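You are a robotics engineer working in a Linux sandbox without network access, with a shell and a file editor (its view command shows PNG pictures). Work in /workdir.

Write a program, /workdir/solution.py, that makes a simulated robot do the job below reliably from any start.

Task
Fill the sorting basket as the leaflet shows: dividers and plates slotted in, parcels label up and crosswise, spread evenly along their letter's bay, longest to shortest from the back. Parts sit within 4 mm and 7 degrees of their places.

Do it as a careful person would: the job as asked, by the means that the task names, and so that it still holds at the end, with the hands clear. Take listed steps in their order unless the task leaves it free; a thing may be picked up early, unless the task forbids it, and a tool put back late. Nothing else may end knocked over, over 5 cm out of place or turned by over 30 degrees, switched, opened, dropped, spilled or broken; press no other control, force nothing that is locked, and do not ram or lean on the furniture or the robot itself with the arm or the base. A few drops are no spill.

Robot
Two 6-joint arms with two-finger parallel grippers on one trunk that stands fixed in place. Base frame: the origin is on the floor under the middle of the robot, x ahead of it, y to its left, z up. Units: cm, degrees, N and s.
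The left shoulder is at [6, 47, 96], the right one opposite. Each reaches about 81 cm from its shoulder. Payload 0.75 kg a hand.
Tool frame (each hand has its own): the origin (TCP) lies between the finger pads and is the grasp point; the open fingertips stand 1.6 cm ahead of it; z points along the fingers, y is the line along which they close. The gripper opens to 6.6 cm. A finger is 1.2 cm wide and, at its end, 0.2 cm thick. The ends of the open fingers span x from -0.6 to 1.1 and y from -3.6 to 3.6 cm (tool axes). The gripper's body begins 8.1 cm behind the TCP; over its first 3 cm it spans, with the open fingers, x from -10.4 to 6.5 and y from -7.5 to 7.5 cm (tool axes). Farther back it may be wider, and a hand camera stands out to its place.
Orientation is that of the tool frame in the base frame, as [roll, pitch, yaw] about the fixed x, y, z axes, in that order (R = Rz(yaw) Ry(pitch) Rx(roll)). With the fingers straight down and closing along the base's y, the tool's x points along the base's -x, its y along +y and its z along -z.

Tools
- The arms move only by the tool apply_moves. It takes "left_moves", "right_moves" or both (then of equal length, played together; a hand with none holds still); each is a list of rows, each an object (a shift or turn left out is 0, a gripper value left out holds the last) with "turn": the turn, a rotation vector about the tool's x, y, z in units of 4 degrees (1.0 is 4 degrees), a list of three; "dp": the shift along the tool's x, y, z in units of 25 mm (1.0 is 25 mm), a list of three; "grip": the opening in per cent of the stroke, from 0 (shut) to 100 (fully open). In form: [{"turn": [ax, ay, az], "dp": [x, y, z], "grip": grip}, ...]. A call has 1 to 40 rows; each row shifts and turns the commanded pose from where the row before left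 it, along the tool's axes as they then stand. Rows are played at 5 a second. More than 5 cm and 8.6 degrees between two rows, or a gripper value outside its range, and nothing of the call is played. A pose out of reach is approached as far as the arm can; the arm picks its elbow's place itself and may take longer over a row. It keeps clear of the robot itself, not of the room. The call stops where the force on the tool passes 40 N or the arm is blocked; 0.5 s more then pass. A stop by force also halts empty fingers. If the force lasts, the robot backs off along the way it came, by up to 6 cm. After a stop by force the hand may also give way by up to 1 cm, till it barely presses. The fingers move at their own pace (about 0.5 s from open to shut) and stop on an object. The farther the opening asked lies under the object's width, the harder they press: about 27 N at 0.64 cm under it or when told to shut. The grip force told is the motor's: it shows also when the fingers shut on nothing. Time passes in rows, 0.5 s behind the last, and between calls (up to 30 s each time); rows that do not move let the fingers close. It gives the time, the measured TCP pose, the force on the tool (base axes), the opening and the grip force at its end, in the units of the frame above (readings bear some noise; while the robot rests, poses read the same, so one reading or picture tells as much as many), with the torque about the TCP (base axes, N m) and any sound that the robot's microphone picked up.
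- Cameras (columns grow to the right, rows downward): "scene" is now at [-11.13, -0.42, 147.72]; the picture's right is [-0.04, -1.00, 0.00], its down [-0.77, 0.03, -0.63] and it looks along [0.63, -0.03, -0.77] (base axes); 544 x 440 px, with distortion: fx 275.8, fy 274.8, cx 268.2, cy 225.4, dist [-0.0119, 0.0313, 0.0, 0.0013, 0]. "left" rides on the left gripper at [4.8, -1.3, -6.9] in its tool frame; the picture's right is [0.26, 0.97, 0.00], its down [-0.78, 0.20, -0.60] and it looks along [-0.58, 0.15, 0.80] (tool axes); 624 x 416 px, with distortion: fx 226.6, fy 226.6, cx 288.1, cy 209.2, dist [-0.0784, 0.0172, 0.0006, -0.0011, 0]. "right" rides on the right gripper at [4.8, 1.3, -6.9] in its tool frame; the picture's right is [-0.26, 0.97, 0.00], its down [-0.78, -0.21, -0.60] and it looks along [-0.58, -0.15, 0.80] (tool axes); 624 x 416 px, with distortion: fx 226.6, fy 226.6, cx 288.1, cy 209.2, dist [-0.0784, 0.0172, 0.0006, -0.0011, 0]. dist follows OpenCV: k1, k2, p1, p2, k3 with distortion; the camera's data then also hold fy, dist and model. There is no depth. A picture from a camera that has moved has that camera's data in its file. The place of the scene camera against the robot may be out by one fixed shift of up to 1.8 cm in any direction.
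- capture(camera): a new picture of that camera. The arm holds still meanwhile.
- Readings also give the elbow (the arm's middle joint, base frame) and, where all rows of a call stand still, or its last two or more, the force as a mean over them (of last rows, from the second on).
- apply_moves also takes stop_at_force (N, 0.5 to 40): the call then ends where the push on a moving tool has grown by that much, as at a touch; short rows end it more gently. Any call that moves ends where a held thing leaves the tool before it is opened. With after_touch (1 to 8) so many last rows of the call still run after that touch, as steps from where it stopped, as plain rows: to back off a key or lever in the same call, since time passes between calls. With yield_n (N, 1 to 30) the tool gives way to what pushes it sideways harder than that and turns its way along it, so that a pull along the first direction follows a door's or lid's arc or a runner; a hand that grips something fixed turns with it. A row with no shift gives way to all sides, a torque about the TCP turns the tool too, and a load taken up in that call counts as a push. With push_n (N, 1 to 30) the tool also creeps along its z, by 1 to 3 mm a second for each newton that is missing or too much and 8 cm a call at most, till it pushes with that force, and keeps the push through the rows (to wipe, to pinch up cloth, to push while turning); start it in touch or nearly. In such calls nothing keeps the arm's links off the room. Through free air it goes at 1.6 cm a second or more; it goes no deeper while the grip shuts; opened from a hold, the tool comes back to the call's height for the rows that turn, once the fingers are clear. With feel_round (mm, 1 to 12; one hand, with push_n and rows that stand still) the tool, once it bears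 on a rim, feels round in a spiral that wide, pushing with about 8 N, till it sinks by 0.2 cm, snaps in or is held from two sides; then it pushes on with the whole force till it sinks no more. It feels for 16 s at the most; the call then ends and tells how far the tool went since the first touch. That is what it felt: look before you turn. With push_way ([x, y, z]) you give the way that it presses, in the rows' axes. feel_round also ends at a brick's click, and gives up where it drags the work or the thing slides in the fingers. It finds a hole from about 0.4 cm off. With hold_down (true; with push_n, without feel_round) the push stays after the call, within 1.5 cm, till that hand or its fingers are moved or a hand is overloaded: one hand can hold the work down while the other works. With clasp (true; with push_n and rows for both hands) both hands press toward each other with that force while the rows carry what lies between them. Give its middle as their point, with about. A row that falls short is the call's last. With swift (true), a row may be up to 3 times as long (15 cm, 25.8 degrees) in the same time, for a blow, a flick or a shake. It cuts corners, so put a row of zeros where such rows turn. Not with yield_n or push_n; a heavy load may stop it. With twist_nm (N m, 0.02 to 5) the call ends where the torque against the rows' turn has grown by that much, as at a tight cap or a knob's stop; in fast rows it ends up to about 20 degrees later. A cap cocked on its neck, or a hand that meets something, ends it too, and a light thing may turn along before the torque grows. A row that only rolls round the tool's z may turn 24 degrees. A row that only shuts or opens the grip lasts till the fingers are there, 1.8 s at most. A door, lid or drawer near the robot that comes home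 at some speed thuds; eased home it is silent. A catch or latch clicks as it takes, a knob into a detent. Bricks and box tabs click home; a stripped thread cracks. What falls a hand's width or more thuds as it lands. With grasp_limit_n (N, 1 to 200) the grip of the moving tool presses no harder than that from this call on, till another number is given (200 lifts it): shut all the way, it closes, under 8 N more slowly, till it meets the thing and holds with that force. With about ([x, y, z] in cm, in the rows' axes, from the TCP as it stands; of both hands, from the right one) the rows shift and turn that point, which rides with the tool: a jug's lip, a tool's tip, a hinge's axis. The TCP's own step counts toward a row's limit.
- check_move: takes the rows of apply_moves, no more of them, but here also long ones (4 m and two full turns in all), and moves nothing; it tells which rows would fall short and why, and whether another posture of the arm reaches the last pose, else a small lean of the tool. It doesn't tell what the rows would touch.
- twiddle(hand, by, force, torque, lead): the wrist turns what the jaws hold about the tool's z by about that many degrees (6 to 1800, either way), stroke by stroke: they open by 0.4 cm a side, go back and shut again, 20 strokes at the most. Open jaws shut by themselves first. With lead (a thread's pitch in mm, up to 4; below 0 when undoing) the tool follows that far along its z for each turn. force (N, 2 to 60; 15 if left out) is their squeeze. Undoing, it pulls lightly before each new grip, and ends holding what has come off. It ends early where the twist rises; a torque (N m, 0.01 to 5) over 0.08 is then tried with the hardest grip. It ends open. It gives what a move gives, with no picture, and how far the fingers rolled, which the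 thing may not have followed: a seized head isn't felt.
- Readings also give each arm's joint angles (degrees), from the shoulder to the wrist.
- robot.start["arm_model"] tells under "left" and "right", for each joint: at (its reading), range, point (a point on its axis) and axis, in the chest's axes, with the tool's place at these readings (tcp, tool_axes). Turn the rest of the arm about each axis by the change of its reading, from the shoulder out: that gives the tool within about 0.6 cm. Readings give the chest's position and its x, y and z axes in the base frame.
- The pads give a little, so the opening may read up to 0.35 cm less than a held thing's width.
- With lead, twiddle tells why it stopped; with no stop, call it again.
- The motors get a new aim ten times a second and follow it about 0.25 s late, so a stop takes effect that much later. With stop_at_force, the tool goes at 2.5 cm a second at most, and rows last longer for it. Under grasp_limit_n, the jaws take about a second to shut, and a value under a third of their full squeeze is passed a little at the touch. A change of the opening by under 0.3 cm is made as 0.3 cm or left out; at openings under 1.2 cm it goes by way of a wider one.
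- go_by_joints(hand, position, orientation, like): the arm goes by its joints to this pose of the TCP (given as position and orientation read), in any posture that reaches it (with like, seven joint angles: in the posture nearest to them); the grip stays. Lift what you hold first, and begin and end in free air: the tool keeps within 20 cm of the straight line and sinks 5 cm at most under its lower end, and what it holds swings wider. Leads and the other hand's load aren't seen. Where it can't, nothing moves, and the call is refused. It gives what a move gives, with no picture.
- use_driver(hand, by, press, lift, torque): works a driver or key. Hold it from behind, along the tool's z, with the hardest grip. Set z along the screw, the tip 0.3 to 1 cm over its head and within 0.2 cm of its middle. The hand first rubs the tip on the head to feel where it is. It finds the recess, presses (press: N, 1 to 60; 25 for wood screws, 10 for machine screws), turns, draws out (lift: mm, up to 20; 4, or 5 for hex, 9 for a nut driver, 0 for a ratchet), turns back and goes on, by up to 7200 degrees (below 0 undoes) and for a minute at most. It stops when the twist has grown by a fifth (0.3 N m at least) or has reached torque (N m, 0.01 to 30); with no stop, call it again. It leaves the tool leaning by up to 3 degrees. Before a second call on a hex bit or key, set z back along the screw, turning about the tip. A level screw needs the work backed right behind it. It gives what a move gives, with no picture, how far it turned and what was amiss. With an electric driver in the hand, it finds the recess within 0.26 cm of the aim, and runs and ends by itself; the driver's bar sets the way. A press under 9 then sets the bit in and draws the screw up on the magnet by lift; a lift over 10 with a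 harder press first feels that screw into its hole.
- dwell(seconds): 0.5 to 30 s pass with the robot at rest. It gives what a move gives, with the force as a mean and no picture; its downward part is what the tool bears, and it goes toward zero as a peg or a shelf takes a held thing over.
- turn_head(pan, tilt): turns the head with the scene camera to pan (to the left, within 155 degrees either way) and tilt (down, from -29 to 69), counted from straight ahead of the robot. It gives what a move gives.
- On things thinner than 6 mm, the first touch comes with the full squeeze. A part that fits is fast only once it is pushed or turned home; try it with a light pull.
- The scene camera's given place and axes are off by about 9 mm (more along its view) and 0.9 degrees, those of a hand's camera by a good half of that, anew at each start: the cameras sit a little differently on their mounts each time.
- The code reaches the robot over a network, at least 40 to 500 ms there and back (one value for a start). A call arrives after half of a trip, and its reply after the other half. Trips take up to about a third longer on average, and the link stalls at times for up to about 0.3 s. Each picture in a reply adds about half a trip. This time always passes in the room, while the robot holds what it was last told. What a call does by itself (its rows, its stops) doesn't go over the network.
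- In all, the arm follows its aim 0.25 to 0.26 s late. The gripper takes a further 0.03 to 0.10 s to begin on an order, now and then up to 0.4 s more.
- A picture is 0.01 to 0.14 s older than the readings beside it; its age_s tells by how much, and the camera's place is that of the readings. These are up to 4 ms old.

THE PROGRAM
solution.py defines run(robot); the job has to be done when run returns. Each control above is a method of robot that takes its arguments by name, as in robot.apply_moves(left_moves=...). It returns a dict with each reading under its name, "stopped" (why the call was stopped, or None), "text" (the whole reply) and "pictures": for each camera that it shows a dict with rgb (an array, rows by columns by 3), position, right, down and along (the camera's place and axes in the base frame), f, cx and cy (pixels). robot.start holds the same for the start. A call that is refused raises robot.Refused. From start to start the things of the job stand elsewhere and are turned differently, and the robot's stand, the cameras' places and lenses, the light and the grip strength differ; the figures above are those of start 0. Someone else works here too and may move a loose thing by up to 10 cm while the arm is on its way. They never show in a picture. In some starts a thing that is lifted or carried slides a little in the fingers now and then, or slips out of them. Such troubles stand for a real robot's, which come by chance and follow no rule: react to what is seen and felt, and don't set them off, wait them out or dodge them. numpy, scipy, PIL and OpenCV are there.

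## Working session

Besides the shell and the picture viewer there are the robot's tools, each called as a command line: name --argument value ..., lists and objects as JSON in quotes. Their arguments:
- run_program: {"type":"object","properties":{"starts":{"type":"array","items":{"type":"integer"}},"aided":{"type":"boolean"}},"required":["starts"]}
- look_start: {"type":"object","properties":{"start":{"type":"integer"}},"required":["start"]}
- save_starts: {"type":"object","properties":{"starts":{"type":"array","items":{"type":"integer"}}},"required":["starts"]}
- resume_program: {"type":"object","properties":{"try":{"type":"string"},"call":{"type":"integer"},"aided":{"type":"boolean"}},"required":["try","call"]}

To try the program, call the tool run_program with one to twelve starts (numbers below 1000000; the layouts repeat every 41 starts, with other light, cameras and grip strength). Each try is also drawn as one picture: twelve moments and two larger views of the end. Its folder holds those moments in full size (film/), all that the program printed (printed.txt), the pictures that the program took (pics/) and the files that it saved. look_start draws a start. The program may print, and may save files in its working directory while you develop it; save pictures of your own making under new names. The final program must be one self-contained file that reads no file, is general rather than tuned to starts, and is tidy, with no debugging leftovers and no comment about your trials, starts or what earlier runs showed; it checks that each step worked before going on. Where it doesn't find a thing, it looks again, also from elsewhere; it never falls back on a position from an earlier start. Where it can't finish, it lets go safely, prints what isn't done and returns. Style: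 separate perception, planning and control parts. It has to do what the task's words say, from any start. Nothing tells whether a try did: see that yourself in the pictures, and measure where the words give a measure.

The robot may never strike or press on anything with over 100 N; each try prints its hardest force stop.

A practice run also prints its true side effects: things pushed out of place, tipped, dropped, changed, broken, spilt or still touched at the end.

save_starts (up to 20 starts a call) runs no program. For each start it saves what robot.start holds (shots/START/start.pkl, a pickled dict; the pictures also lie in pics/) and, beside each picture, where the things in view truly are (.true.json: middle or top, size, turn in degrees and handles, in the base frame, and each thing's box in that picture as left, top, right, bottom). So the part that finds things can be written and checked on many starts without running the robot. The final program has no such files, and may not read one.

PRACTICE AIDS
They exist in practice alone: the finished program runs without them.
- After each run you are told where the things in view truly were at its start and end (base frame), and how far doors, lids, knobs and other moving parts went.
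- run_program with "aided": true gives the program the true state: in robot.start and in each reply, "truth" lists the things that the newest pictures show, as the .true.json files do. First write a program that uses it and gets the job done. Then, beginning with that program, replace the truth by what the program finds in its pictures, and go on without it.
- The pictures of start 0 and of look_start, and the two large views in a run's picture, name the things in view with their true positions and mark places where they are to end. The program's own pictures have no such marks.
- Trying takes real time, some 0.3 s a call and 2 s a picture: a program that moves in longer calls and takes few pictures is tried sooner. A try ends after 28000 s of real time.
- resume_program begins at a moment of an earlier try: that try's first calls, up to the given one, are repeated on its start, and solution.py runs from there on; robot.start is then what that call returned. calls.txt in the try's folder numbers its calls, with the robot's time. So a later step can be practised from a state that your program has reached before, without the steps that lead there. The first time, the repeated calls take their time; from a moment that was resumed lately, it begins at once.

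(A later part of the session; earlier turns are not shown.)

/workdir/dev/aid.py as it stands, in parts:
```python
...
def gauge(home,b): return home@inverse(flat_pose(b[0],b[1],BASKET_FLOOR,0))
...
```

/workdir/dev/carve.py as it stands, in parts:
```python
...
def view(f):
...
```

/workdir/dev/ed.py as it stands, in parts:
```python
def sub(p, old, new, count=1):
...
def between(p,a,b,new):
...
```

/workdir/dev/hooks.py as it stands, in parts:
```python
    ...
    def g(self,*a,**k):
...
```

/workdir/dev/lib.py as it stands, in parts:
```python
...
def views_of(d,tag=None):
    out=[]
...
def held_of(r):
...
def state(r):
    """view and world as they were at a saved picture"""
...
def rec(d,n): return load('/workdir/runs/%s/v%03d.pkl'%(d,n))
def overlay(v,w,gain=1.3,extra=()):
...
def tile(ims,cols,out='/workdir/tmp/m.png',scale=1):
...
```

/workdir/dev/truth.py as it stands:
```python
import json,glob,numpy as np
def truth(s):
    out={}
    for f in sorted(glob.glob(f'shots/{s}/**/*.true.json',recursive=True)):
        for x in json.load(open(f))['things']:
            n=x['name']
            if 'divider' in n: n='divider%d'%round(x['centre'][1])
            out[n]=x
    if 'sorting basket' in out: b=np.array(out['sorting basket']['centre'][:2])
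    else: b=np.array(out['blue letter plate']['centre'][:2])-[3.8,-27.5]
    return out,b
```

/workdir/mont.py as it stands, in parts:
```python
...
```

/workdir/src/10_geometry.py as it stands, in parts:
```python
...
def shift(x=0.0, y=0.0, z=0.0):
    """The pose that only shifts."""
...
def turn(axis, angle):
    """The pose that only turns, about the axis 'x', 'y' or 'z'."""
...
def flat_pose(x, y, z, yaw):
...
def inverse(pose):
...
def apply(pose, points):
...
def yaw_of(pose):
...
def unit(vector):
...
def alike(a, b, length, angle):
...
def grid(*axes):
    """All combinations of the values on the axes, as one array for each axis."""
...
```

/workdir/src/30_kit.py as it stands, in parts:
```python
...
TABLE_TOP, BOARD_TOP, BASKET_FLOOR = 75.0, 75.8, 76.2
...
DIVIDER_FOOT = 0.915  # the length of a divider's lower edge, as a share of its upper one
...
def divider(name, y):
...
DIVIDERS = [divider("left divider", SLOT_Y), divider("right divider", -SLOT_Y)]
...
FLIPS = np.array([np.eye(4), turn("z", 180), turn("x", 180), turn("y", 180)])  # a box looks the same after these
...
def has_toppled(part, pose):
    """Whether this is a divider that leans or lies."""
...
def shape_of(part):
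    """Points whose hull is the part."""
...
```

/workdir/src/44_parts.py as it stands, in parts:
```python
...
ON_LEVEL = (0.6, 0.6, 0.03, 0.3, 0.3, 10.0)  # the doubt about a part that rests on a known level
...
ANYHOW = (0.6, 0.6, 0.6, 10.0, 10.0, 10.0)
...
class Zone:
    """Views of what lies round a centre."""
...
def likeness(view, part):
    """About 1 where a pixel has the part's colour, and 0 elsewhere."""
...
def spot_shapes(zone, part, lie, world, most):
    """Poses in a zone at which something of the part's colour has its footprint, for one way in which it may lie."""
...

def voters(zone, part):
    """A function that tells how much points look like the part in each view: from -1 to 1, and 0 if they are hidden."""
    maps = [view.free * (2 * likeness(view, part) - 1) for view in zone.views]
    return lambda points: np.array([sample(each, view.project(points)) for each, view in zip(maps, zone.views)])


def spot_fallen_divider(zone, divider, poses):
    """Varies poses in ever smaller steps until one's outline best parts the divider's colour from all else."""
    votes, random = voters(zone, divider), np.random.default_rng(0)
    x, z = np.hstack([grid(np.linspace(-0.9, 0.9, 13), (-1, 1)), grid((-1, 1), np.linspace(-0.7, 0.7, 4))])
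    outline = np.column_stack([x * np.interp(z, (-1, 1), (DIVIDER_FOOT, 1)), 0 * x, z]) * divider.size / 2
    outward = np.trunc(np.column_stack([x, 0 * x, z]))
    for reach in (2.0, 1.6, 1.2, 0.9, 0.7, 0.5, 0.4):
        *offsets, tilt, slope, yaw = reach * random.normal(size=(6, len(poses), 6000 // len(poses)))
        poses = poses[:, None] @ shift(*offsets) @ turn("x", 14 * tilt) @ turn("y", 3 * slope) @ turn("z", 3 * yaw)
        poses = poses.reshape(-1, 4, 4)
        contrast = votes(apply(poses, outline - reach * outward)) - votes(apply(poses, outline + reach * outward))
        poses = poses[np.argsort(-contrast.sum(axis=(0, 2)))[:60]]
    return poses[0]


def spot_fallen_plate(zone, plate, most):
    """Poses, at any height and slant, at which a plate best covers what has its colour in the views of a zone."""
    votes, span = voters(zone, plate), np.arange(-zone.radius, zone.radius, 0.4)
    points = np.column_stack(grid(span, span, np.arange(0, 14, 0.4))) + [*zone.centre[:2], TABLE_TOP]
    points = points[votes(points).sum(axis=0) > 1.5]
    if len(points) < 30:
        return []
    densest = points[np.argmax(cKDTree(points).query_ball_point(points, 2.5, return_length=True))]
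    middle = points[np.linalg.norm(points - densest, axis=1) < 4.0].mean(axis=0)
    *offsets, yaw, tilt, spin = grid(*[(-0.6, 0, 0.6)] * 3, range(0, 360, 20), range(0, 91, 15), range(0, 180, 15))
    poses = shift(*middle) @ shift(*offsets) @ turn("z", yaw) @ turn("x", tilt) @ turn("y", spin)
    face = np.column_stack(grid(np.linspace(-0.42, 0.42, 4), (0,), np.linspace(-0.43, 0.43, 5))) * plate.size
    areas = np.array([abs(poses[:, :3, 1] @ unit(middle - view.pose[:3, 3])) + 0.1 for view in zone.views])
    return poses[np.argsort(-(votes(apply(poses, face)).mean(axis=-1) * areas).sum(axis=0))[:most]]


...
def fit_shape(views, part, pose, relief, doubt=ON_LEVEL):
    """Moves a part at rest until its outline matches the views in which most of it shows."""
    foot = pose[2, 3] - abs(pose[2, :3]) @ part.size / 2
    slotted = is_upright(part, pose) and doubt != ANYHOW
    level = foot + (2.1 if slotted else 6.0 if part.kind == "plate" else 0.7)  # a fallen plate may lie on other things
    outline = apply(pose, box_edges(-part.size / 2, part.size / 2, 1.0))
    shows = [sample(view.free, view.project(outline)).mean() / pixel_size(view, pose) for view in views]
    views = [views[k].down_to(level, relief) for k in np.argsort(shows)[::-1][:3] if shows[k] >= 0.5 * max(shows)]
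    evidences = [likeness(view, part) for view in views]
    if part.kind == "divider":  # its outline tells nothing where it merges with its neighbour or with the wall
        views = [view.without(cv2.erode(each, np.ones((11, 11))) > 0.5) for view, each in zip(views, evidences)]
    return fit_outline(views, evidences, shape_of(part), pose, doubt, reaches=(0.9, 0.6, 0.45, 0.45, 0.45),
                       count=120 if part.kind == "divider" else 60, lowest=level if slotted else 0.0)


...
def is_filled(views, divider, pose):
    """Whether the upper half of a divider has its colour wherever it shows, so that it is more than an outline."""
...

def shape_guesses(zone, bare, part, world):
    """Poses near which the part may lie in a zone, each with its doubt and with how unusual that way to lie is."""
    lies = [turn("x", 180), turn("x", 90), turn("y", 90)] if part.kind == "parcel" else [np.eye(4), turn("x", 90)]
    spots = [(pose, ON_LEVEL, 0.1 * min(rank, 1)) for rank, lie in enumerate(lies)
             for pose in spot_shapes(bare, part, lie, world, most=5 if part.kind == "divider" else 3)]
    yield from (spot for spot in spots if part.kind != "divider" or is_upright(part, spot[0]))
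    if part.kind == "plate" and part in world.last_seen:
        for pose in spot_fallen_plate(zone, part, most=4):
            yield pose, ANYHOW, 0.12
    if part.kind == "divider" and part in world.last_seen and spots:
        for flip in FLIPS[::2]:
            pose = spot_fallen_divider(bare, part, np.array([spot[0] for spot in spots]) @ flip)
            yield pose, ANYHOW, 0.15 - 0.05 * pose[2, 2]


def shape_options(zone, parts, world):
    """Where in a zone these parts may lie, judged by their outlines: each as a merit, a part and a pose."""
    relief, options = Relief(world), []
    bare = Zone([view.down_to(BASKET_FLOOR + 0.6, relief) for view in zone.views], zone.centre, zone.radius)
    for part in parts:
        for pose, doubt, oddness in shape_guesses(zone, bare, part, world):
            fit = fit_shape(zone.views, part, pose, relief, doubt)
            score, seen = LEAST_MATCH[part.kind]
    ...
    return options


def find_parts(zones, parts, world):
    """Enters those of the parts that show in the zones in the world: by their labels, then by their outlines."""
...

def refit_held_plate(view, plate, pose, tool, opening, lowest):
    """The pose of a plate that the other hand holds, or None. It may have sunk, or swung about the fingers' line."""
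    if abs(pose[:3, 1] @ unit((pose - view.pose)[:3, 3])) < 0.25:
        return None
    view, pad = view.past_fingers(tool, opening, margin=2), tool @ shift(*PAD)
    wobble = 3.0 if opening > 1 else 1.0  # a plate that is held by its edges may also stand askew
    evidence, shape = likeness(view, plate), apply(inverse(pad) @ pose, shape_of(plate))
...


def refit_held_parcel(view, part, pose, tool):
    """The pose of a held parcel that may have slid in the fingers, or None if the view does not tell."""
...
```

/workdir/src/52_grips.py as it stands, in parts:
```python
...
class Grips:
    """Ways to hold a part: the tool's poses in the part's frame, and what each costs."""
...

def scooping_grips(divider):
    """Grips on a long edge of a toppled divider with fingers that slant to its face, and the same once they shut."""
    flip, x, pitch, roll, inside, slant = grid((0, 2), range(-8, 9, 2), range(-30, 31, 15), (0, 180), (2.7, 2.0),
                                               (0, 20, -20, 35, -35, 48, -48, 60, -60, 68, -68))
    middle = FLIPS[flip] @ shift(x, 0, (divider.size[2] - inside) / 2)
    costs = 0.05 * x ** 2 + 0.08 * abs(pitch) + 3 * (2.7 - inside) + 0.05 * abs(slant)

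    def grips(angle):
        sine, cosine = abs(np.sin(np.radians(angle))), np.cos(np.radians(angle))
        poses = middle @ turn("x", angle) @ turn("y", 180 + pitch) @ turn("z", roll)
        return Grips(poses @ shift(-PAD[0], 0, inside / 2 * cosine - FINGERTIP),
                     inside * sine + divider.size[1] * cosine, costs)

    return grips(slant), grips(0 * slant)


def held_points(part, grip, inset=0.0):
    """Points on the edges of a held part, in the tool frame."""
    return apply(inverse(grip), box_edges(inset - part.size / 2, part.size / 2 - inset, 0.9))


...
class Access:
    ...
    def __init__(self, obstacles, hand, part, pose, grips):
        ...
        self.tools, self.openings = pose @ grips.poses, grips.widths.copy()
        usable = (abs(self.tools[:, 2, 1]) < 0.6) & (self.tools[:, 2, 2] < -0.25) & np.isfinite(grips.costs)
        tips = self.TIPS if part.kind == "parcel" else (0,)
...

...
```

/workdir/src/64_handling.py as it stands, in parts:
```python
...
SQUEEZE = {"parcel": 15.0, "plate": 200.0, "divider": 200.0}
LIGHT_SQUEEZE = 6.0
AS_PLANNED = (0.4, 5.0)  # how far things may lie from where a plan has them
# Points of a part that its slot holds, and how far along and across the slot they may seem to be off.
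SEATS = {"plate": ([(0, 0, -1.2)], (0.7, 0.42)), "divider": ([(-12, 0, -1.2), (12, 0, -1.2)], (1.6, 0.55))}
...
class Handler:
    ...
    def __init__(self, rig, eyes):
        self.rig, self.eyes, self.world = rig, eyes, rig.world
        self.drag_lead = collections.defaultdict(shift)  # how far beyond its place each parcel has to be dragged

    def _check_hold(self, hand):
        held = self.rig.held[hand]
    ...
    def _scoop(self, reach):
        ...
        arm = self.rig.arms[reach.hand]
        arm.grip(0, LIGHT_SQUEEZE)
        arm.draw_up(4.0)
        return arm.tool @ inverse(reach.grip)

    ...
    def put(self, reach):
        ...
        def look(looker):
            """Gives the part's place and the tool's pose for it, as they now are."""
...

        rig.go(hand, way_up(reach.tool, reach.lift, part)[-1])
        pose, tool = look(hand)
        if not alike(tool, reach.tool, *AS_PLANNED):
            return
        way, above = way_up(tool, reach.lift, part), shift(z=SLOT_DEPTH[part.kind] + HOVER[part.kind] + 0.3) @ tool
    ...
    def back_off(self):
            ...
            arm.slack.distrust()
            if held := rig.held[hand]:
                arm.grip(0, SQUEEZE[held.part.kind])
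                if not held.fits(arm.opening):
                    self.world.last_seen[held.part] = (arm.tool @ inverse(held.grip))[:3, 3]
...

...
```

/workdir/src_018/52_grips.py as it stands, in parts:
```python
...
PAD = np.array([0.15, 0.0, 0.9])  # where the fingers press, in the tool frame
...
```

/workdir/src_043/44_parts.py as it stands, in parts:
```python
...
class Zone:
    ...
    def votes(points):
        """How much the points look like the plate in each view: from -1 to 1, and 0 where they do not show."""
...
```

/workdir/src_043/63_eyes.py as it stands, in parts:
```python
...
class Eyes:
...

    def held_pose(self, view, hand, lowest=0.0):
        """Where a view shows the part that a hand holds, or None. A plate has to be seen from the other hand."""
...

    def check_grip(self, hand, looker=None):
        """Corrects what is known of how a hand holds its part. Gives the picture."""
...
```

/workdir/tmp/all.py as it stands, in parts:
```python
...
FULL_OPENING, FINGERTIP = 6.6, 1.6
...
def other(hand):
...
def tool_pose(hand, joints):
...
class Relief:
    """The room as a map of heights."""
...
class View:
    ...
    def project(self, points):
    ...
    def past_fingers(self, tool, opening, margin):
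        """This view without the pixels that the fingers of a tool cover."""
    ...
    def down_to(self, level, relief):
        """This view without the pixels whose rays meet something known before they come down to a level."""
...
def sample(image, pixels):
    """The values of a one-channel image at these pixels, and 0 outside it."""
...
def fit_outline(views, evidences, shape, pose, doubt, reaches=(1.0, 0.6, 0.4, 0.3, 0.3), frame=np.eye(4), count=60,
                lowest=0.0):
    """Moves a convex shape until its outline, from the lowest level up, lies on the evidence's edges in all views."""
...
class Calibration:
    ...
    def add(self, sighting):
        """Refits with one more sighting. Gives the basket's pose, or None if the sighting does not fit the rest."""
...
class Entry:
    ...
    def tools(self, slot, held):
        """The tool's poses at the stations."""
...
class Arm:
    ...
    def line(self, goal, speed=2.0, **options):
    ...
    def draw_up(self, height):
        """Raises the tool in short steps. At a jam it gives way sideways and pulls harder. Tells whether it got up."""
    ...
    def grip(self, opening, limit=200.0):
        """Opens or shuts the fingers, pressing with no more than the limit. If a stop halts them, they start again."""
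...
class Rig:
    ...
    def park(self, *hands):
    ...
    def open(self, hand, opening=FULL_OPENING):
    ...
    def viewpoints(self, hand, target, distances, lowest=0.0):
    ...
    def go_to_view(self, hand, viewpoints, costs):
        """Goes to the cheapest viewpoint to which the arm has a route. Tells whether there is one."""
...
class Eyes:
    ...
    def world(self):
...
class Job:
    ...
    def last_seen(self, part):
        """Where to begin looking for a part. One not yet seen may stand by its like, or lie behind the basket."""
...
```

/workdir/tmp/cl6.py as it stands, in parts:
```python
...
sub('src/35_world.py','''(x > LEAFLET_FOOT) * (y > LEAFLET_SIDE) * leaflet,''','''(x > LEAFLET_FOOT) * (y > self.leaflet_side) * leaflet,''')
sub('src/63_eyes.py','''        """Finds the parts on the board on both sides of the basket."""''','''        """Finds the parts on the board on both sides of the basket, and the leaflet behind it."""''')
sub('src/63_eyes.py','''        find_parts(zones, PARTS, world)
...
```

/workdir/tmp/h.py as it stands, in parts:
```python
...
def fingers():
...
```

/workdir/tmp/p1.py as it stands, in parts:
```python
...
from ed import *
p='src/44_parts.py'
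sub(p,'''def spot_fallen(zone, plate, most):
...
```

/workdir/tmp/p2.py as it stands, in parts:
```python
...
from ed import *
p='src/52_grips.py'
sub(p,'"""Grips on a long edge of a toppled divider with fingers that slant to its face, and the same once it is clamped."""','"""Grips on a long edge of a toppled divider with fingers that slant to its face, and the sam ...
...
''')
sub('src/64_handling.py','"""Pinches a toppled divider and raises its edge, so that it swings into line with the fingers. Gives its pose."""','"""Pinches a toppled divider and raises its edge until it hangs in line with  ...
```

```bash
cd /workdir
cat > tmp/fd6.py <<'EOF'
from lib import *
def d2(q): return '%s yaw %.0f tilt %.0f slope %.0f'%(q[:3,3],yaw_of(q),np.degrees(np.arccos(np.clip(q[2,2],-1,1))),np.degrees(np.arcsin(q[2,0])))
ims=[]
for d,n0 in eval(sys.argv[1]):
    R=[rec(d,n) for n in range(n0,n0+3)];V=[state(r)[0] for r in R];w=state(R[0])[1]
    print(d,[r['tag'] for r in R],[(t['centre'],t['tilt']) for t in R[0]['truth'] if 'divider' in t['name']])
    part=[p for p in DIVIDERS if p not in w.poses][0];w.last_seen[part]=0
    T=[t for t in R[0]['truth'] if 'divider' in t['name'] and all(np.linalg.norm(np.array(t['centre'])-q[:3,3])>1.3 for p,q in w.poses.items() if p.kind=='divider')]
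    c=np.array(T[0]['centre'])+[0,-3,0];relief=Relief(w);zone=Zone(V,c,12.);bare=Zone([v.down_to(BASKET_FLOOR+.6,relief) for v in V],zone.centre,12.)
    best=None
    for pose,doubt,odd in shape_guesses(zone,bare,part,w):
        f=fit_shape(V,part,pose,relief,doubt);ok=is_filled(bare.views,part,f.pose)
        print('   ',d2(pose),'->',d2(f.pose),'%.2f %.2f'%(f.score,f.seen),ok,'merit %.2f'%(f.score+.2*f.seen-odd))
        if best is None or f.score>best.score: best=f
    ims+=[overlay(v,w,extra=[(part,best.pose)] if best else []) for v in V]
tile(ims,3,scale=.85)
EOF
python3 - <<'EOF'
import sys;sys.path.insert(0,'/workdir/dev')
from lib import *
for d in ('044_start13','044_start1'): print(d,[(r['n'],r['tag'][:8]) for r in views_of('/workdir/runs/'+d) if r['tag'].startswith('search')][:30])
EOF
PYTHONPATH=dev:$PYTHONPATH python3 tmp/fd6.py "[('044_start13',51),('044_start13',60),('044_start1',45)]"
```

```text
044_start13 [(45, 'search l'), (46, 'search l'), (47, 'search l'), (51, 'search l'), (52, 'search l'), (53, 'search l'), (54, 'search l'), (55, 'search l'), (56, 'search l'), (60, 'search r'), (61, 'search r'), (62, 'search r'), (63, 'search r'), (64, 'search r'), (65, 'search r'), (73, 'search r'), (74, 'search r'), (75, 'search r'), (76, 'search r'), (77, 'search r'), (78, 'search r')]
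044_start1 [(45, 'search l'), (46, 'search l'), (47, 'search l'), (115, 'search r'), (116, 'search r'), (117, 'search r')]
044_start13 ['search left divider', 'search left divider', 'search left divider'] [([41.9, -24.0, 79.7], 9), ([45.0, -35.2, 79.7], 0)]
044_start13 ['search right divider', 'search right divider', 'search right divider'] [([41.9, -24.0, 79.7], 9), ([44.6, -29.4, 77.6], 90)]
    [ 45.24 -29.73  77.95] yaw -179 tilt 88 slope 2 -> [ 44.86 -29.54  77.74] yaw 180 tilt 86 slope 0 0.61 0.61 True merit 0.58
    [ 45.54 -29.69  77.78] yaw 1 tilt 85 slope -3 -> [ 44.9  -29.53  77.73] yaw -0 tilt 86 slope -0 0.63 0.59 True merit 0.60
044_start1 ['search left divider', 'search left divider', 'search left divider'] [([43.5, -42.3, 79.7], 0), ([45.0, -50.2, 79.7], 0)]
    [ 46.2 -42.3  79.7] yaw 0 tilt 0 slope 0 -> [ 46.17 -42.38  79.71] yaw 0 tilt 0 slope -0 0.55 0.67 True merit 0.68
    [ 45.93 -39.02  76.45] yaw 2 tilt 85 slope -1 -> [ 45.92 -38.97  76.41] yaw 1 tilt 89 slope -0 0.63 0.50 False merit 0.58
    [ 45.72 -38.96  76.31] yaw -1 tilt 87 slope -0 -> [ 45.69 -38.97  76.42] yaw 1 tilt 89 slope -0 0.62 0.51 False merit 0.58
```

View /workdir/tmp/m.png

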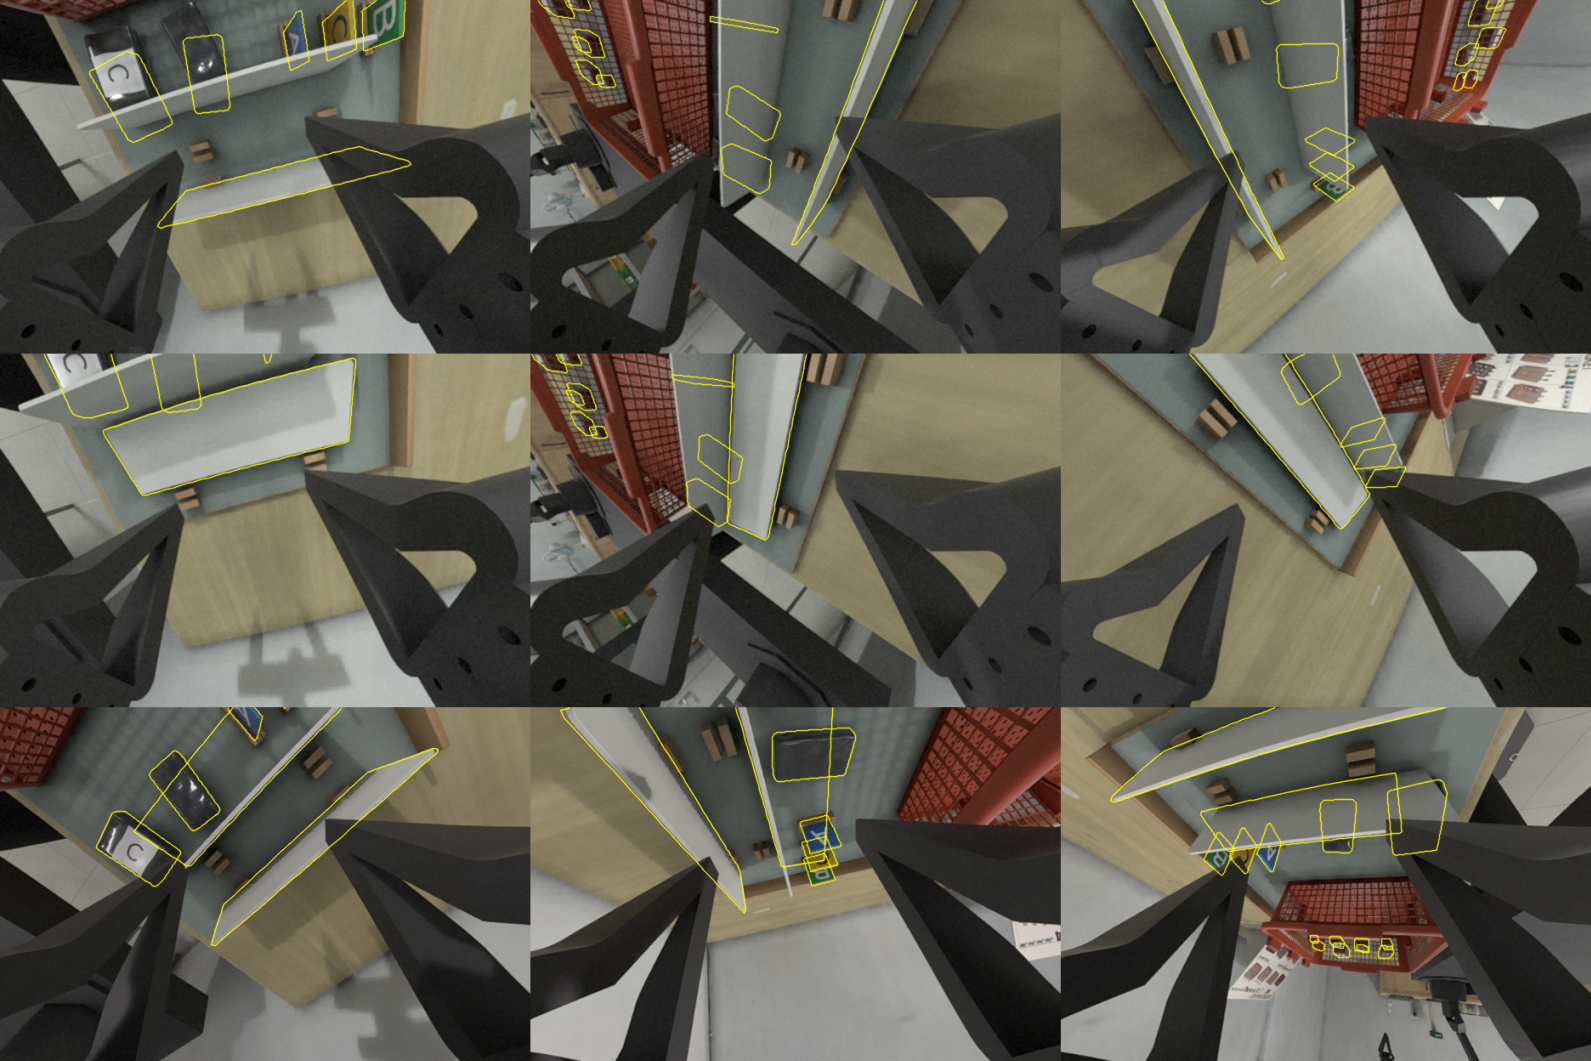

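```bash
cd /workdir && cat > tmp/p3.py <<'EOF'
import sys;sys.path.insert(0,'dev')
from ed import *
p='src/44_parts.py'
between(p,'def spot_fallen_divider','def spot_fallen_plate','''def best_divider(votes, divider, poses, spread):
    """Varies poses in ever smaller steps until the outline of one best parts a divider's colour from all else."""
    x, z = np.hstack([grid(np.linspace(-0.9, 0.9, 11), (-1, 1)), grid((-1, 1), np.linspace(-0.8, 0.8, 5))])
    outline = np.column_stack([x * np.interp(z, (-1, 1), (DIVIDER_FOOT, 1)), 0 * x, z]) * divider.size / 2
    outward, random = np.trunc(np.column_stack([x, 0 * x, z])), np.random.default_rng(0)
    for reach in (2.0, 1.6, 1.2, 0.9, 0.7, 0.5, 0.4):
        steps = reach * random.normal(size=(len(poses), 1 + 6000 // len(poses), 6)) * spread
        *offsets, tilt, slope, yaw = np.moveaxis(steps, -1, 0)
        poses = poses[:, None] @ shift(*offsets) @ turn("x", tilt) @ turn("y", slope) @ turn("z", yaw)
        poses = poses.reshape(-1, 4, 4)
        inside, outside = (votes(apply(poses, outline + side * reach * outward)) for side in (-1, 1))
        poses = poses[np.argsort((outside - inside - inside.clip(max=0)).sum(axis=(0, 2)))[:60]]
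    return poses[0]


def spot_fallen_divider(zone, divider):
    """The pose, at any height and slant, at which a divider best fits the views of a zone."""
    span = np.arange(-zone.radius, zone.radius + 0.1, 2.0)
    x, y, yaw, tilt = grid(span, span, range(0, 180, 10), range(-90, 90, 30))
    poses = flat_pose(x + zone.centre[0], y + zone.centre[1], BOARD_TOP + 3.2, yaw) @ turn("x", tilt)
    return best_divider(voters(zone.views, divider), divider, poses, (1, 1, 1, 14, 3, 3))


''')
sub(p,'def voters(zone, part):','def voters(views, part):')
sub(p,'''for view in zone.views]
    return lambda points: np.array([sample(each, view.project(points)) for each, view in zip(maps, zone.views)])''','''for view in views]
    return lambda points: np.array([sample(each, view.project(points)) for each, view in zip(maps, views)])''')
sub(p,'votes, span = voters(zone, plate)','votes, span = voters(zone.views, plate)')
between(p,'def shape_guesses','def shape_options','''def shape_guesses(zone, bare, part, world):
    """Poses near which the part may lie in a zone, each with its doubt and with how unusual that way to lie is."""
    lies = {"parcel": [turn("x", 180), turn("x", 90), turn("y", 90)], "plate": [np.eye(4), turn("x", 90)],
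            "divider": [np.eye(4)]}[part.kind]
    for rank, lie in enumerate(lies):
        for pose in spot_shapes(bare, part, lie, world, most=5 if part.kind == "divider" else 3):
            yield pose, ON_LEVEL, 0.1 * min(rank, 1)
    if part.kind == "plate" and part in world.last_seen:
        for pose in spot_fallen_plate(zone, part, most=4):
            yield pose, ANYHOW, 0.12
    if part.kind == "divider" and part in world.last_seen:
        for pose in spot_fallen_divider(bare, part) @ FLIPS[::2]:
            yield pose, ANYHOW, 0.12 - 0.06 * pose[2, 2]


''')
EOF
python3 tmp/p3.py
cat > tmp/fd7.py <<'EOF'
from lib import *
def d2(q): return '%s yaw %.0f tilt %.0f slope %.0f'%(q[:3,3],yaw_of(q),np.degrees(np.arccos(np.clip(q[2,2],-1,1))),np.degrees(np.arcsin(q[2,0])))
cases=[('043_start9',45),('041_start1',45),('041_start2',45),('024_start3',48)]
for d in sys.argv[1:]:
    N=[r['n'] for r in views_of('/workdir/runs/'+d,'search') if 'divider' in r['tag'] and r['cam']!='scene']
    k=0
    while k+2<len(N):
        if N[k+2]==N[k]+2: cases.append((d,N[k]));k+=3
        else: k+=1
G={}
for d,n0 in cases:
    R=[rec(d,n) for n in range(n0,n0+3)];V=[state(r)[0] for r in R];w=state(R[0])[1]
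    if d not in G:
        b=[t['centre'][:2] for n in range(4) for t in rec(d,n)['truth'] or [] if t['name']=='sorting basket'][0];G[d]=gauge(w.home,b)
    part=[p for p in DIVIDERS if p not in w.poses][0];w.last_seen[part]=0
    T=[t for r in R for t in r['truth'] if 'divider' in t['name'] and all(np.linalg.norm(apply(G[d],[t['centre']])[0]-q[:3,3])>1.3 for p,q in w.poses.items() if p.kind=='divider')]
    A=sum(np.eye(3)-np.outer(v.pose[:3,2],v.pose[:3,2]) for v in V);c=np.linalg.solve(A,sum((np.eye(3)-np.outer(v.pose[:3,2],v.pose[:3,2]))@v.pose[:3,3] for v in V))
    t0=time.time();find_parts([Zone(V,c,12.)],[part],w);q=w.poses.get(part)
    if not T: print(d,n0,'no truth',q is not None and d2(q));continue
    t=min(T,key=lambda t:np.linalg.norm(t['centre']-(c if q is None else q[:3,3])))
    tc=apply(G[d],[t['centre']])[0]
    print(d,n0,'true tilt',t['tilt'],'|','NOT FOUND %s'%(tc-c) if q is None else 'err %s tilt %.0f'%(tc-q[:3,3],np.degrees(np.arccos(np.clip(q[2,2],-1,1)))),'%.1fs'%(time.time()-t0))
EOF
PYTHONPATH=dev:$PYTHONPATH python3 tmp/fd7.py 044_start{1,2,9,13,18,21} 041_start{6,8,11,14}
```

```text
043_start9 45 true tilt 40 | err [-0.08 -0.07 -0.09] tilt 42 1.9s
041_start1 45 true tilt 75 | err [-0.1   0.08 -0.5 ] tilt 80 1.6s
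041_start2 45 true tilt 45 | err [-2.74  3.31  0.2 ] tilt 0 1.7s
024_start3 48 true tilt 90 | err [ 0.05 -0.06 -0.17] tilt 87 1.7s
044_start1 45 true tilt 0 | err [-2.99 -0.01 -0.01] tilt 0 2.2s
044_start1 115 true tilt 0 | err [ 2.35  0.09 -0.01] tilt 0 1.9s
044_start2 45 true tilt 90 | err [-0.03  0.18 -0.16] tilt 88 1.5s
044_start2 66 true tilt 90 | err [-0.12  0.1  -0.22] tilt 88 1.5s
044_start2 73 true tilt 82 | err [-0.1   0.04 -0.26] tilt 84 1.5s
044_start2 80 true tilt 89 | err [ 0.   -0.01 -0.32] tilt 91 1.5s
044_start2 89 true tilt 90 | err [-0.19  0.19 -0.18] tilt 86 1.4s
044_start2 92 no truth False
044_start2 99 true tilt 90 | err [-0.03  0.33 -0.14] tilt 84 1.5s
044_start2 106 true tilt 90 | err [-0.12  0.12 -0.35] tilt 86 1.5s
044_start2 113 true tilt 90 | err [ 0.34  0.23 -0.98] tilt 71 1.5s
044_start2 120 true tilt 90 | err [-0.04  0.1  -0.25] tilt 88 1.4s
044_start2 127 true tilt 90 | err [-0.05  0.32 -1.06] tilt 72 1.3s
044_start2 130 true tilt 90 | NOT FOUND [  1.68  14.72 -10.31] 1.2s
044_start9 45 true tilt 0 | err [-0.19  0.12 -0.01] tilt 0 1.5s
044_start9 57 true tilt 90 | err [ 0.    0.2  -0.21] tilt 87 1.3s
044_start9 64 true tilt 90 | err [-0.01  0.03 -0.18] tilt 87 1.4s
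044_start9 71 true tilt 90 | err [ 0.11  0.12 -0.25] tilt 88 1.6s
044_start9 78 true tilt 90 | err [ 0.13  0.18 -0.25] tilt 88 1.7s
044_start9 85 true tilt 90 | err [ 0.11  0.13 -0.25] tilt 88 1.7s
044_start9 91 true tilt 90 | err [ 0.08  0.1  -0.24] tilt 88 1.7s
044_start9 98 true tilt 90 | err [ 0.07  0.11 -0.27] tilt 88 1.5s
044_start13 45 true tilt 36 | err [-0.03  0.02  0.09] tilt 37 2.0s
044_start13 51 true tilt 9 | err [ 0.09 -0.08  0.12] tilt 11 2.0s
044_start13 54 true tilt 9 | err [-0.25 -2.96  2.84] tilt 106 1.5s
044_start13 60 true tilt 90 | err [ 0.12  0.17 -0.14] tilt 87 1.3s
044_start13 63 true tilt 9 | NOT FOUND [-3.38 18.17 -9.55] 1.3s
044_start13 73 true tilt 10 | NOT FOUND [-2.26 15.41 -6.94] 1.3s
044_start13 76 true tilt 10 | NOT FOUND [-3.44 18.18 -9.49] 1.3s
044_start18 45 true tilt 43 | NOT FOUND [ 4.    8.55 -8.99] 1.7s
044_start18 57 true tilt 0 | err [ 0.82 -0.09  0.01] tilt 0 1.6s
044_start18 63 true tilt 114 | err [ 0.09 -0.1  -0.09] tilt 112 1.8s
044_start21 29 true tilt 0 | err [ 1.85 -0.03  1.6 ] tilt 0 1.6s
044_start21 39 true tilt 0 | err [ 0.11  0.07 -0.01] tilt 0 1.7s
```

```bash
cd /workdir && python3 - <<'EOF'
import sys;sys.path.insert(0,'dev')
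from ed import *
between('tmp/fd7.py','    A=sum(','    t0=time','''    if not T: continue
    c=np.array(T[0]['centre'])+np.r_[np.random.default_rng(n0).uniform(-4,4,2),0]
''')
EOF
PYTHONPATH=dev:$PYTHONPATH python3 tmp/fd7.py 044_start{1,9,13,18,21} 2>&1 | cut -c1-100
cat > tmp/fd8.py <<'EOF'
from lib import *
ims=[]
for d,ns in (('044_start9',(49,50)),('044_start13',(68,69)),('044_start18',(77,78))):
    for n in ns:
        r=rec(d,n);v,w=state(r);h,p,q=held_of(r);w.poses={}
        ims.append(overlay(v,w,extra=[(p,q)]))
tile(ims,3,scale=.85)
EOF
PYTHONPATH=dev:$PYTHONPATH python3 tmp/fd8.py; sed -n 44,75p src/50_routes.py
```

```text
043_start9 45 true tilt 40 | err [-0.55 -0.07 -0.07] tilt 42 1.9s
041_start1 45 true tilt 75 | err [-0.12  0.08 -0.5 ] tilt 80 1.8s
041_start2 45 true tilt 45 | err [0.13 0.84 0.59] tilt 65 2.0s
024_start3 48 true tilt 90 | err [ 0.05 -0.06 -0.17] tilt 87 1.8s
044_start1 45 true tilt 0 | err [-2.97 -0.01 -0.01] tilt 0 2.2s
044_start1 115 true tilt 0 | err [ 2.2   0.08 -0.02] tilt 0 1.8s
044_start9 45 true tilt 0 | err [-0.23  0.05 -0.01] tilt 0 1.9s
044_start9 57 true tilt 90 | err [ 0.    0.2  -0.21] tilt 87 1.4s
044_start9 64 true tilt 90 | err [-0.01  0.04 -0.18] tilt 87 1.4s
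044_start9 71 true tilt 90 | err [ 0.1   0.12 -0.25] tilt 88 1.6s
044_start9 78 true tilt 90 | err [ 0.13  0.18 -0.25] tilt 88 1.6s
044_start9 85 true tilt 90 | err [ 0.11  0.13 -0.25] tilt 88 1.6s
044_start9 91 true tilt 90 | err [ 0.08  0.1  -0.24] tilt 88 1.6s
044_start9 98 true tilt 90 | err [ 0.07  0.11 -0.27] tilt 88 1.4s
044_start13 45 true tilt 36 | err [-0.06  0.02  0.13] tilt 37 1.8s
044_start13 51 true tilt 9 | err [-0.52 -0.09  0.14] tilt 11 1.8s
044_start13 54 true tilt 9 | NOT FOUND [ 2.5  -0.14  0.  ] 1.5s
044_start13 60 true tilt 90 | err [ 0.12  0.17 -0.14] tilt 86 1.5s
044_start13 63 true tilt 9 | NOT FOUND [-0.2  -3.93  0.  ] 1.4s
044_start13 73 true tilt 10 | err [ 0.27 -2.89  2.81] tilt 105 1.5s
044_start13 76 true tilt 10 | NOT FOUND [-2.17 -3.88  0.  ] 1.4s
044_start18 45 true tilt 43 | NOT FOUND [-0.41 -0.5   0.  ] 1.5s
044_start18 57 true tilt 0 | err [ 0.55 -0.09  0.  ] tilt 0 1.4s
044_start18 63 true tilt 114 | err [ 0.1  -0.1  -0.09] tilt 112 1.6s
044_start21 29 true tilt 0 | err [ 0.07 -0.01  1.6 ] tilt 0 1.7s
044_start21 39 true tilt 0 | err [ 0.18  0.07 -0.01] tilt 0 2.0s
            break
    if best_lack > 2.0:
        raise Trouble(f"no free route for the {hand} arm")
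    return best


@dataclass
class Viewpoints:
    joints: np.ndarray
    tilt: np.ndarray
    distance: np.ndarray
    sight: np.ndarray  # the direction from the camera to what it looks at


def find_viewpoints(obstacles, hand, mount, target, distances, points, lowest=0.0):
    """Postures from which the hand's camera has a free look at a target, past its own fingers."""
    tilt, azimuth, roll, distance = grid((0, 13, 26, 39, 52), range(0, 360, 30), range(0, 360, 30), distances)
    sights = shift(*target) @ turn("z", azimuth) @ turn("y", 180 - tilt) @ turn("z", roll) @ shift(z=-distance)
    tools = sights @ inverse(shift(*mount[:3, 3]) @ turn("y", -14) @ turn("x", -5 * SIDE[hand]))
    joints = solve_joints(hand, tools)
    usable = np.nonzero((joint_room(joints) > 4) & ((tilt > 0) | (azimuth == 0)))[0]
    room = apply(tools[usable], points)
    rays = target - np.linspace(2.5, 20, 24)[:, None] * sights[usable, None, :3, 2]
    usable = usable[(obstacles.clearance(room) > 2.2) & (room[..., 2].min(axis=1, initial=np.inf) > lowest)
                    & (obstacles.clearance(rays) > 0.2)]
    return Viewpoints(joints[usable], tilt[usable], distance[usable], sights[usable, :3, 2])


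def travel(joints, start):
    return np.linalg.norm((joints - start) * JOINT_LEVER, axis=-1)
```

```bash
cd /workdir && cat > tmp/p4.py <<'EOF'
import sys;sys.path.insert(0,'dev')
from ed import *
p='src/44_parts.py'
between(p,'def spot_fallen_divider','def spot_fallen_plate','''def spot_fallen_divider(zone, divider):
    """Poses at which a divider best fits the views of a zone, from several slants and either way up."""
    votes, span = voters(zone.views, divider), np.arange(-zone.radius, zone.radius + 0.1, 2.0)
    x, y, yaw = grid(span + zone.centre[0], span + zone.centre[1], range(0, 180, 10))
    for tilt, height in ((0, 3.9), (45, 3.0), (-45, 3.0), (90, 2.0)):
        poses = flat_pose(x, y, BOARD_TOP + height, yaw) @ turn("x", tilt)
        yield from best_divider(votes, divider, poses, (1, 0.7, 0.7, 7, 2, 3)) @ FLIPS[::2]


''')
sub(p,"for pose in spot_fallen_divider(bare, part) @ FLIPS[::2]:","for pose in spot_fallen_divider(bare, part):")
EOF
python3 tmp/p4.py; PYTHONPATH=dev:$PYTHONPATH python3 tmp/fd7.py 044_start{1,2,13,18,21} 2>&1 | cut -c1-100
```

```text
043_start9 45 true tilt 40 | err [-0.11 -0.06 -0.1 ] tilt 42 4.2s
041_start1 45 true tilt 75 | err [-0.1   0.08 -0.45] tilt 79 3.9s
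041_start2 45 true tilt 45 | err [0.26 0.84 0.59] tilt 65 4.3s
024_start3 48 true tilt 90 | err [ 0.05 -0.06 -0.17] tilt 87 4.0s
044_start1 45 true tilt 0 | err [-2.97 -0.01 -0.01] tilt 0 4.3s
044_start1 115 true tilt 0 | err [-0.13 -0.14 -0.06] tilt 3 4.0s
044_start2 45 true tilt 90 | err [-0.04  0.18 -0.17] tilt 88 3.5s
044_start2 66 true tilt 90 | err [-0.13  0.11 -0.23] tilt 88 3.8s
044_start2 73 true tilt 82 | err [-0.09  0.02 -0.27] tilt 85 4.0s
044_start2 80 true tilt 89 | err [ 0.02 -0.   -0.31] tilt 91 3.6s
044_start2 89 true tilt 90 | err [-0.17  0.2  -0.18] tilt 86 3.9s
044_start2 99 true tilt 90 | err [ 0.01  0.34 -0.14] tilt 84 3.8s
044_start2 106 true tilt 90 | err [-0.12  0.12 -0.35] tilt 86 3.5s
044_start2 113 true tilt 90 | err [ 0.01  0.24 -0.98] tilt 73 3.8s
044_start2 120 true tilt 90 | err [-0.05  0.1  -0.25] tilt 88 3.7s
044_start2 127 true tilt 90 | err [-0.05  0.32 -1.06] tilt 72 4.2s
044_start2 130 true tilt 90 | NOT FOUND [0.15 3.48 0.  ] 4.0s
044_start13 45 true tilt 36 | err [-0.07  0.02  0.14] tilt 37 4.3s
044_start13 51 true tilt 9 | err [-1.26 -0.12  0.16] tilt 11 4.3s
044_start13 54 true tilt 9 | err [-0.24 -0.04  0.12] tilt 10 3.9s
044_start13 60 true tilt 90 | err [ 0.1   0.17 -0.14] tilt 86 3.9s
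044_start13 63 true tilt 9 | NOT FOUND [-0.2  -3.93  0.  ] 3.6s
044_start13 73 true tilt 10 | NOT FOUND [0.34 1.58 0.  ] 3.7s
044_start13 76 true tilt 10 | NOT FOUND [-2.17 -3.88  0.  ] 3.3s
044_start18 45 true tilt 43 | err [ 0.17 -0.04 -0.05] tilt 44 3.9s
044_start18 57 true tilt 0 | err [ 0.55 -0.09  0.  ] tilt 0 3.9s
044_start18 63 true tilt 114 | err [ 0.1  -0.1  -0.08] tilt 112 4.0s
044_start21 29 true tilt 0 | err [ 0.41  0.06 -0.16] tilt 1 4.0s
044_start21 39 true tilt 0 | err [ 4.2   0.08 -0.16] tilt 2 4.3s
```

```bash
cd /workdir && cat > tmp/p5.py <<'EOF'
import sys;sys.path.insert(0,'dev')
from ed import *
p='src/44_parts.py'
sub(p,'''def refit_held_plate(view, plate, pose, tool, opening, lowest):
    """The pose of a plate that the other hand holds, or None. It may have sunk, or swung about the fingers' line."""
    if abs(pose[:3, 1] @ unit((pose - view.pose)[:3, 3])) < 0.25:
        return None
    view, pad = view.past_fingers(tool, opening, margin=2), tool @ shift(*PAD)
''','''def refit_held_divider(view, divider, pose):
    """The pose of a divider that the other hand holds, or None. It may lie anyhow in the plane between the fingers."""
    rough = best_divider(voters([view], divider), divider, pose[None], (1.2, 0, 0.6, 0, 5, 0))
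    fits = [fit_outline([view], [likeness(view, divider)], shape_of(divider), start, (0.6, 0.03, 0.6, 0.3, 3.0, 0.3),
                        (0.9, 0.9, 0.6, 0.45, 0.45), start, count=120) for start in rough @ FLIPS[::2]]
    best = max(fits, key=lambda fit: fit.score + 0.02 * fit.pose[:3, 2] @ pose[:3, 2])
    return best.pose if best.score > 0.5 and best.seen > 0.5 else None


def refit_held_plate(view, plate, pose, tool, opening, lowest):
    """The pose of a plate that the other hand holds, or None. It may have sunk, or swung about the fingers' line."""
    pad = tool @ shift(*PAD)
''')
p='src/63_eyes.py'
between(p,'    def held_pose','    def check_grip','''    def inspect(self, hand):
        """Brings the free hand's camera to see a held divider from end to end. Tells whether it did."""
        looker, pose = other(hand), self.rig.arms[hand].tool @ inverse(self.rig.held[hand].grip)
        self.rig.open(looker)
        options = self.rig.viewpoints(looker, pose[:3, 3], (26, 30))
        in_line = abs(tool_pose(looker, options.joints)[:, :3, 1] @ pose[:3, 0])
        return self.rig.go_to_view(looker, options, -10 * abs(options.sight @ pose[:3, 1]) - 5 * in_line)

    def held_pose(self, view, hand, lowest=0.0):
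        """Where a view shows the part that a hand holds, or None. A thin one has to be seen from the other hand."""
        held, arm = self.rig.held[hand], self.rig.arms[hand]
        pose = arm.tool @ inverse(held.grip)
        if held.part.kind == "parcel":
            return refit_held_parcel(view, held.part, pose, arm.tool)
        facing = abs(pose[:3, 1] @ unit((pose - view.pose)[:3, 3]))
        if view.hand == hand or facing < (0.25 if held.part.kind == "plate" else 0.45):
            return None
        view = view.past_fingers(arm.tool, arm.opening, margin=2)
        if held.part.kind == "plate":
            return refit_held_plate(view, held.part, pose, arm.tool, arm.opening, lowest)
        return refit_held_divider(view, held.part, pose)

''')
p='src/64_handling.py'
sub(p,'''how far beyond its place each parcel has to be dragged
''','''how far beyond its place each parcel has to be dragged
        self.upset = set()  # parts with which there has been trouble since their grip was last measured
''')
sub(p,'''        pose, tool = look(hand)
        if not alike(tool, reach.tool, *AS_PLANNED):
''','''        if part.kind == "divider" and part in self.upset and self.eyes.inspect(hand):
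            self.eyes.check_grip(hand, other(hand))
            self.upset.discard(part)
            rig.park(other(hand))
        pose, tool = look(hand)
        if not alike(tool, reach.tool, *AS_PLANNED):
''')
sub(p,'''            if held := rig.held[hand]:
                arm.grip(0, SQUEEZE''','''            if held := rig.held[hand]:
                self.upset.add(held.part)
                arm.grip(0, SQUEEZE''')
sub(p,"        arm.grip(0, LIGHT_SQUEEZE)\n        arm.draw_up(4.0)","        arm.grip(0, SCOOP[0])\n        arm.draw_up(4.0)")
sub(p,"LIGHT_SQUEEZE = 6.0\n","LIGHT_SQUEEZE = 6.0\nSCOOP = [15.0]\n")
p='src/52_grips.py'
between(p,'def scooping_grips','def held_points','''def scooping_grips(divider):
    """Grips on a long edge of a toppled divider with fingers that slant to its face, and the same once they shut."""
    flip, x, pitch, roll, depth, slant = grid((0, 2), range(-8, 9, 2), range(-30, 31, 15), (0, 180), (2.6, 2.0, 1.6),
                                              (0, 20, -20, 35, -35, 48, -48, 55, -55, 62, -62))
    costs = 0.05 * x ** 2 + 0.08 * abs(pitch) + 4 * (2.6 - depth) + 0.003 * slant ** 2

    def grips(angle):
        """The edge lies so deep along one finger, and the tip of the other one comes down on the face."""
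        gap, cosine = depth * np.tan(np.radians(angle)), np.cos(np.radians(angle))
        edge = FLIPS[flip] @ shift(x, 0, divider.size[2] / 2) @ turn("x", angle) @ shift(y=-gap / 2)
        poses = edge @ turn("y", 180 + pitch) @ turn("z", roll) @ shift(-PAD[0], 0, depth - FINGERTIP)
        return Grips(poses, abs(gap) + divider.size[1] * cosine, costs)

    grips, once_shut = grips(slant), grips(0 * slant)
    return grips[grips.widths < FULL_OPENING - 1], once_shut[grips.widths < FULL_OPENING - 1]


''')
sub(p,'''        usable = (abs(self.tools[:, 2, 1]) < 0.6) &''','''        askew = 0.72 if has_toppled(part, pose) else 0.6
        usable = (abs(self.tools[:, 2, 1]) < askew) &''')
EOF
python3 tmp/p5.py; grep -n -E '.{121,}' src/*.py
cat > tmp/fd9.py <<'EOF'
from lib import *
D=DIVIDERS[0];g,s=scooping_grips(D);print(len(g.costs))
for k in range(len(g.costs)):
    if abs(s.poses[k][0,3])<.2 and abs(s.poses[k][0,2])<.01 and s.poses[k][2,3]>0 and s.poses[k][1,1]>0:
        tips=apply(g.poses[k],[(0,g.widths[k]/2,FINGERTIP),(0,-g.widths[k]/2,FINGERTIP)])[:,1:]
        print('slant %.0f w %.2f'%(np.degrees(np.arccos(-g.poses[k][2,2])),g.widths[k]),tips.ravel(),'edge in tool',apply(inverse(g.poses[k]),[(0,0,3.9)])[0],'%.1f'%g.costs[k])
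EOF
PYTHONPATH=dev:$PYTHONPATH python3 tmp/fd9.py
```

```text
5940
slant 0 w 0.40 [ 0.2  1.3 -0.2  1.3] edge in tool [ 0.15  0.   -1.  ] 0.0
slant 20 w 1.32 [ 1.07  1.52 -0.18  1.07] edge in tool [ 0.15  0.47 -1.  ] 1.2
slant 20 w 1.32 [ 0.18  1.07 -1.07  1.52] edge in tool [ 0.15 -0.47 -1.  ] 1.2
slant 35 w 2.15 [ 1.63  1.86 -0.13  0.63] edge in tool [ 0.15  0.91 -1.  ] 3.7
slant 35 w 2.15 [ 0.13  0.63 -1.63  1.86] edge in tool [ 0.15 -0.91 -1.  ] 3.7
slant 48 w 3.16 [ 2.02  2.26 -0.09 -0.09] edge in tool [ 0.15  1.44 -1.  ] 6.9
slant 48 w 3.16 [ 0.09 -0.09 -2.02  2.26] edge in tool [ 0.15 -1.44 -1.  ] 6.9
slant 55 w 3.94 [ 2.2   2.5  -0.07 -0.73] edge in tool [ 0.15  1.86 -1.  ] 9.1
slant 55 w 3.94 [ 0.07 -0.73 -2.2   2.5 ] edge in tool [ 0.15 -1.86 -1.  ] 9.1
slant 62 w 5.08 [ 2.34  2.76 -0.04 -1.72] edge in tool [ 0.15  2.44 -1.  ] 11.5
slant 62 w 5.08 [ 0.04 -1.72 -2.34  2.76] edge in tool [ 0.15 -2.44 -1.  ] 11.5
slant 0 w 0.40 [ 0.2  1.9 -0.2  1.9] edge in tool [ 0.15  0.   -0.4 ] 2.4
slant 20 w 1.10 [ 0.86  2.08 -0.18  1.71] edge in tool [ 0.15  0.36 -0.4 ] 3.6
slant 20 w 1.10 [ 0.18  1.71 -0.86  2.08] edge in tool [ 0.15 -0.36 -0.4 ] 3.6
slant 35 w 1.73 [ 1.28  2.36 -0.13  1.36] edge in tool [ 0.15  0.7  -0.4 ] 6.1
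slant 35 w 1.73 [ 0.13  1.36 -1.28  2.36] edge in tool [ 0.15 -0.7  -0.4 ] 6.1
slant 48 w 2.49 [ 1.58  2.66 -0.09  0.81] edge in tool [ 0.15  1.11 -0.4 ] 9.3
slant 48 w 2.49 [ 0.09  0.81 -1.58  2.66] edge in tool [ 0.15 -1.11 -0.4 ] 9.3
slant 55 w 3.09 [ 1.7   2.85 -0.07  0.32] edge in tool [ 0.15  1.43 -0.4 ] 11.5
slant 55 w 3.09 [ 0.07  0.32 -1.7   2.85] edge in tool [ 0.15 -1.43 -0.4 ] 11.5
slant 62 w 3.95 [ 1.81  3.04 -0.04 -0.44] edge in tool [ 0.15  1.88 -0.4 ] 13.9
slant 62 w 3.95 [ 0.04 -0.44 -1.81  3.04] edge in tool [ 0.15 -1.88 -0.4 ] 13.9
slant 0 w 0.40 [ 0.2  2.3 -0.2  2.3] edge in tool [0.15 0.   0.  ] 4.0
slant 20 w 0.96 [ 0.72  2.46 -0.18  2.13] edge in tool [0.15 0.29 0.  ] 5.2
slant 20 w 0.96 [ 0.18  2.13 -0.72  2.46] edge in tool [ 0.15 -0.29  0.  ] 5.2
slant 35 w 1.45 [ 1.05  2.68 -0.13  1.85] edge in tool [0.15 0.56 0.  ] 7.7
slant 35 w 1.45 [ 0.13  1.85 -1.05  2.68] edge in tool [ 0.15 -0.56  0.  ] 7.7
slant 48 w 2.04 [ 1.28  2.93 -0.09  1.41] edge in tool [0.15 0.89 0.  ] 10.9
slant 48 w 2.04 [ 0.09  1.41 -1.28  2.93] edge in tool [ 0.15 -0.89  0.  ] 10.9
slant 55 w 2.51 [ 1.38  3.08 -0.07  1.02] edge in tool [0.15 1.14 0.  ] 13.1
slant 55 w 2.51 [ 0.07  1.02 -1.38  3.08] edge in tool [ 0.15 -1.14  0.  ] 13.1
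slant 62 w 3.20 [ 1.46  3.23 -0.04  0.41] edge in tool [ 0.15  1.5  -0.  ] 15.5
slant 62 w 3.20 [ 0.04  0.41 -1.46  3.23] edge in tool [ 0.15 -1.5  -0.  ] 15.5
```

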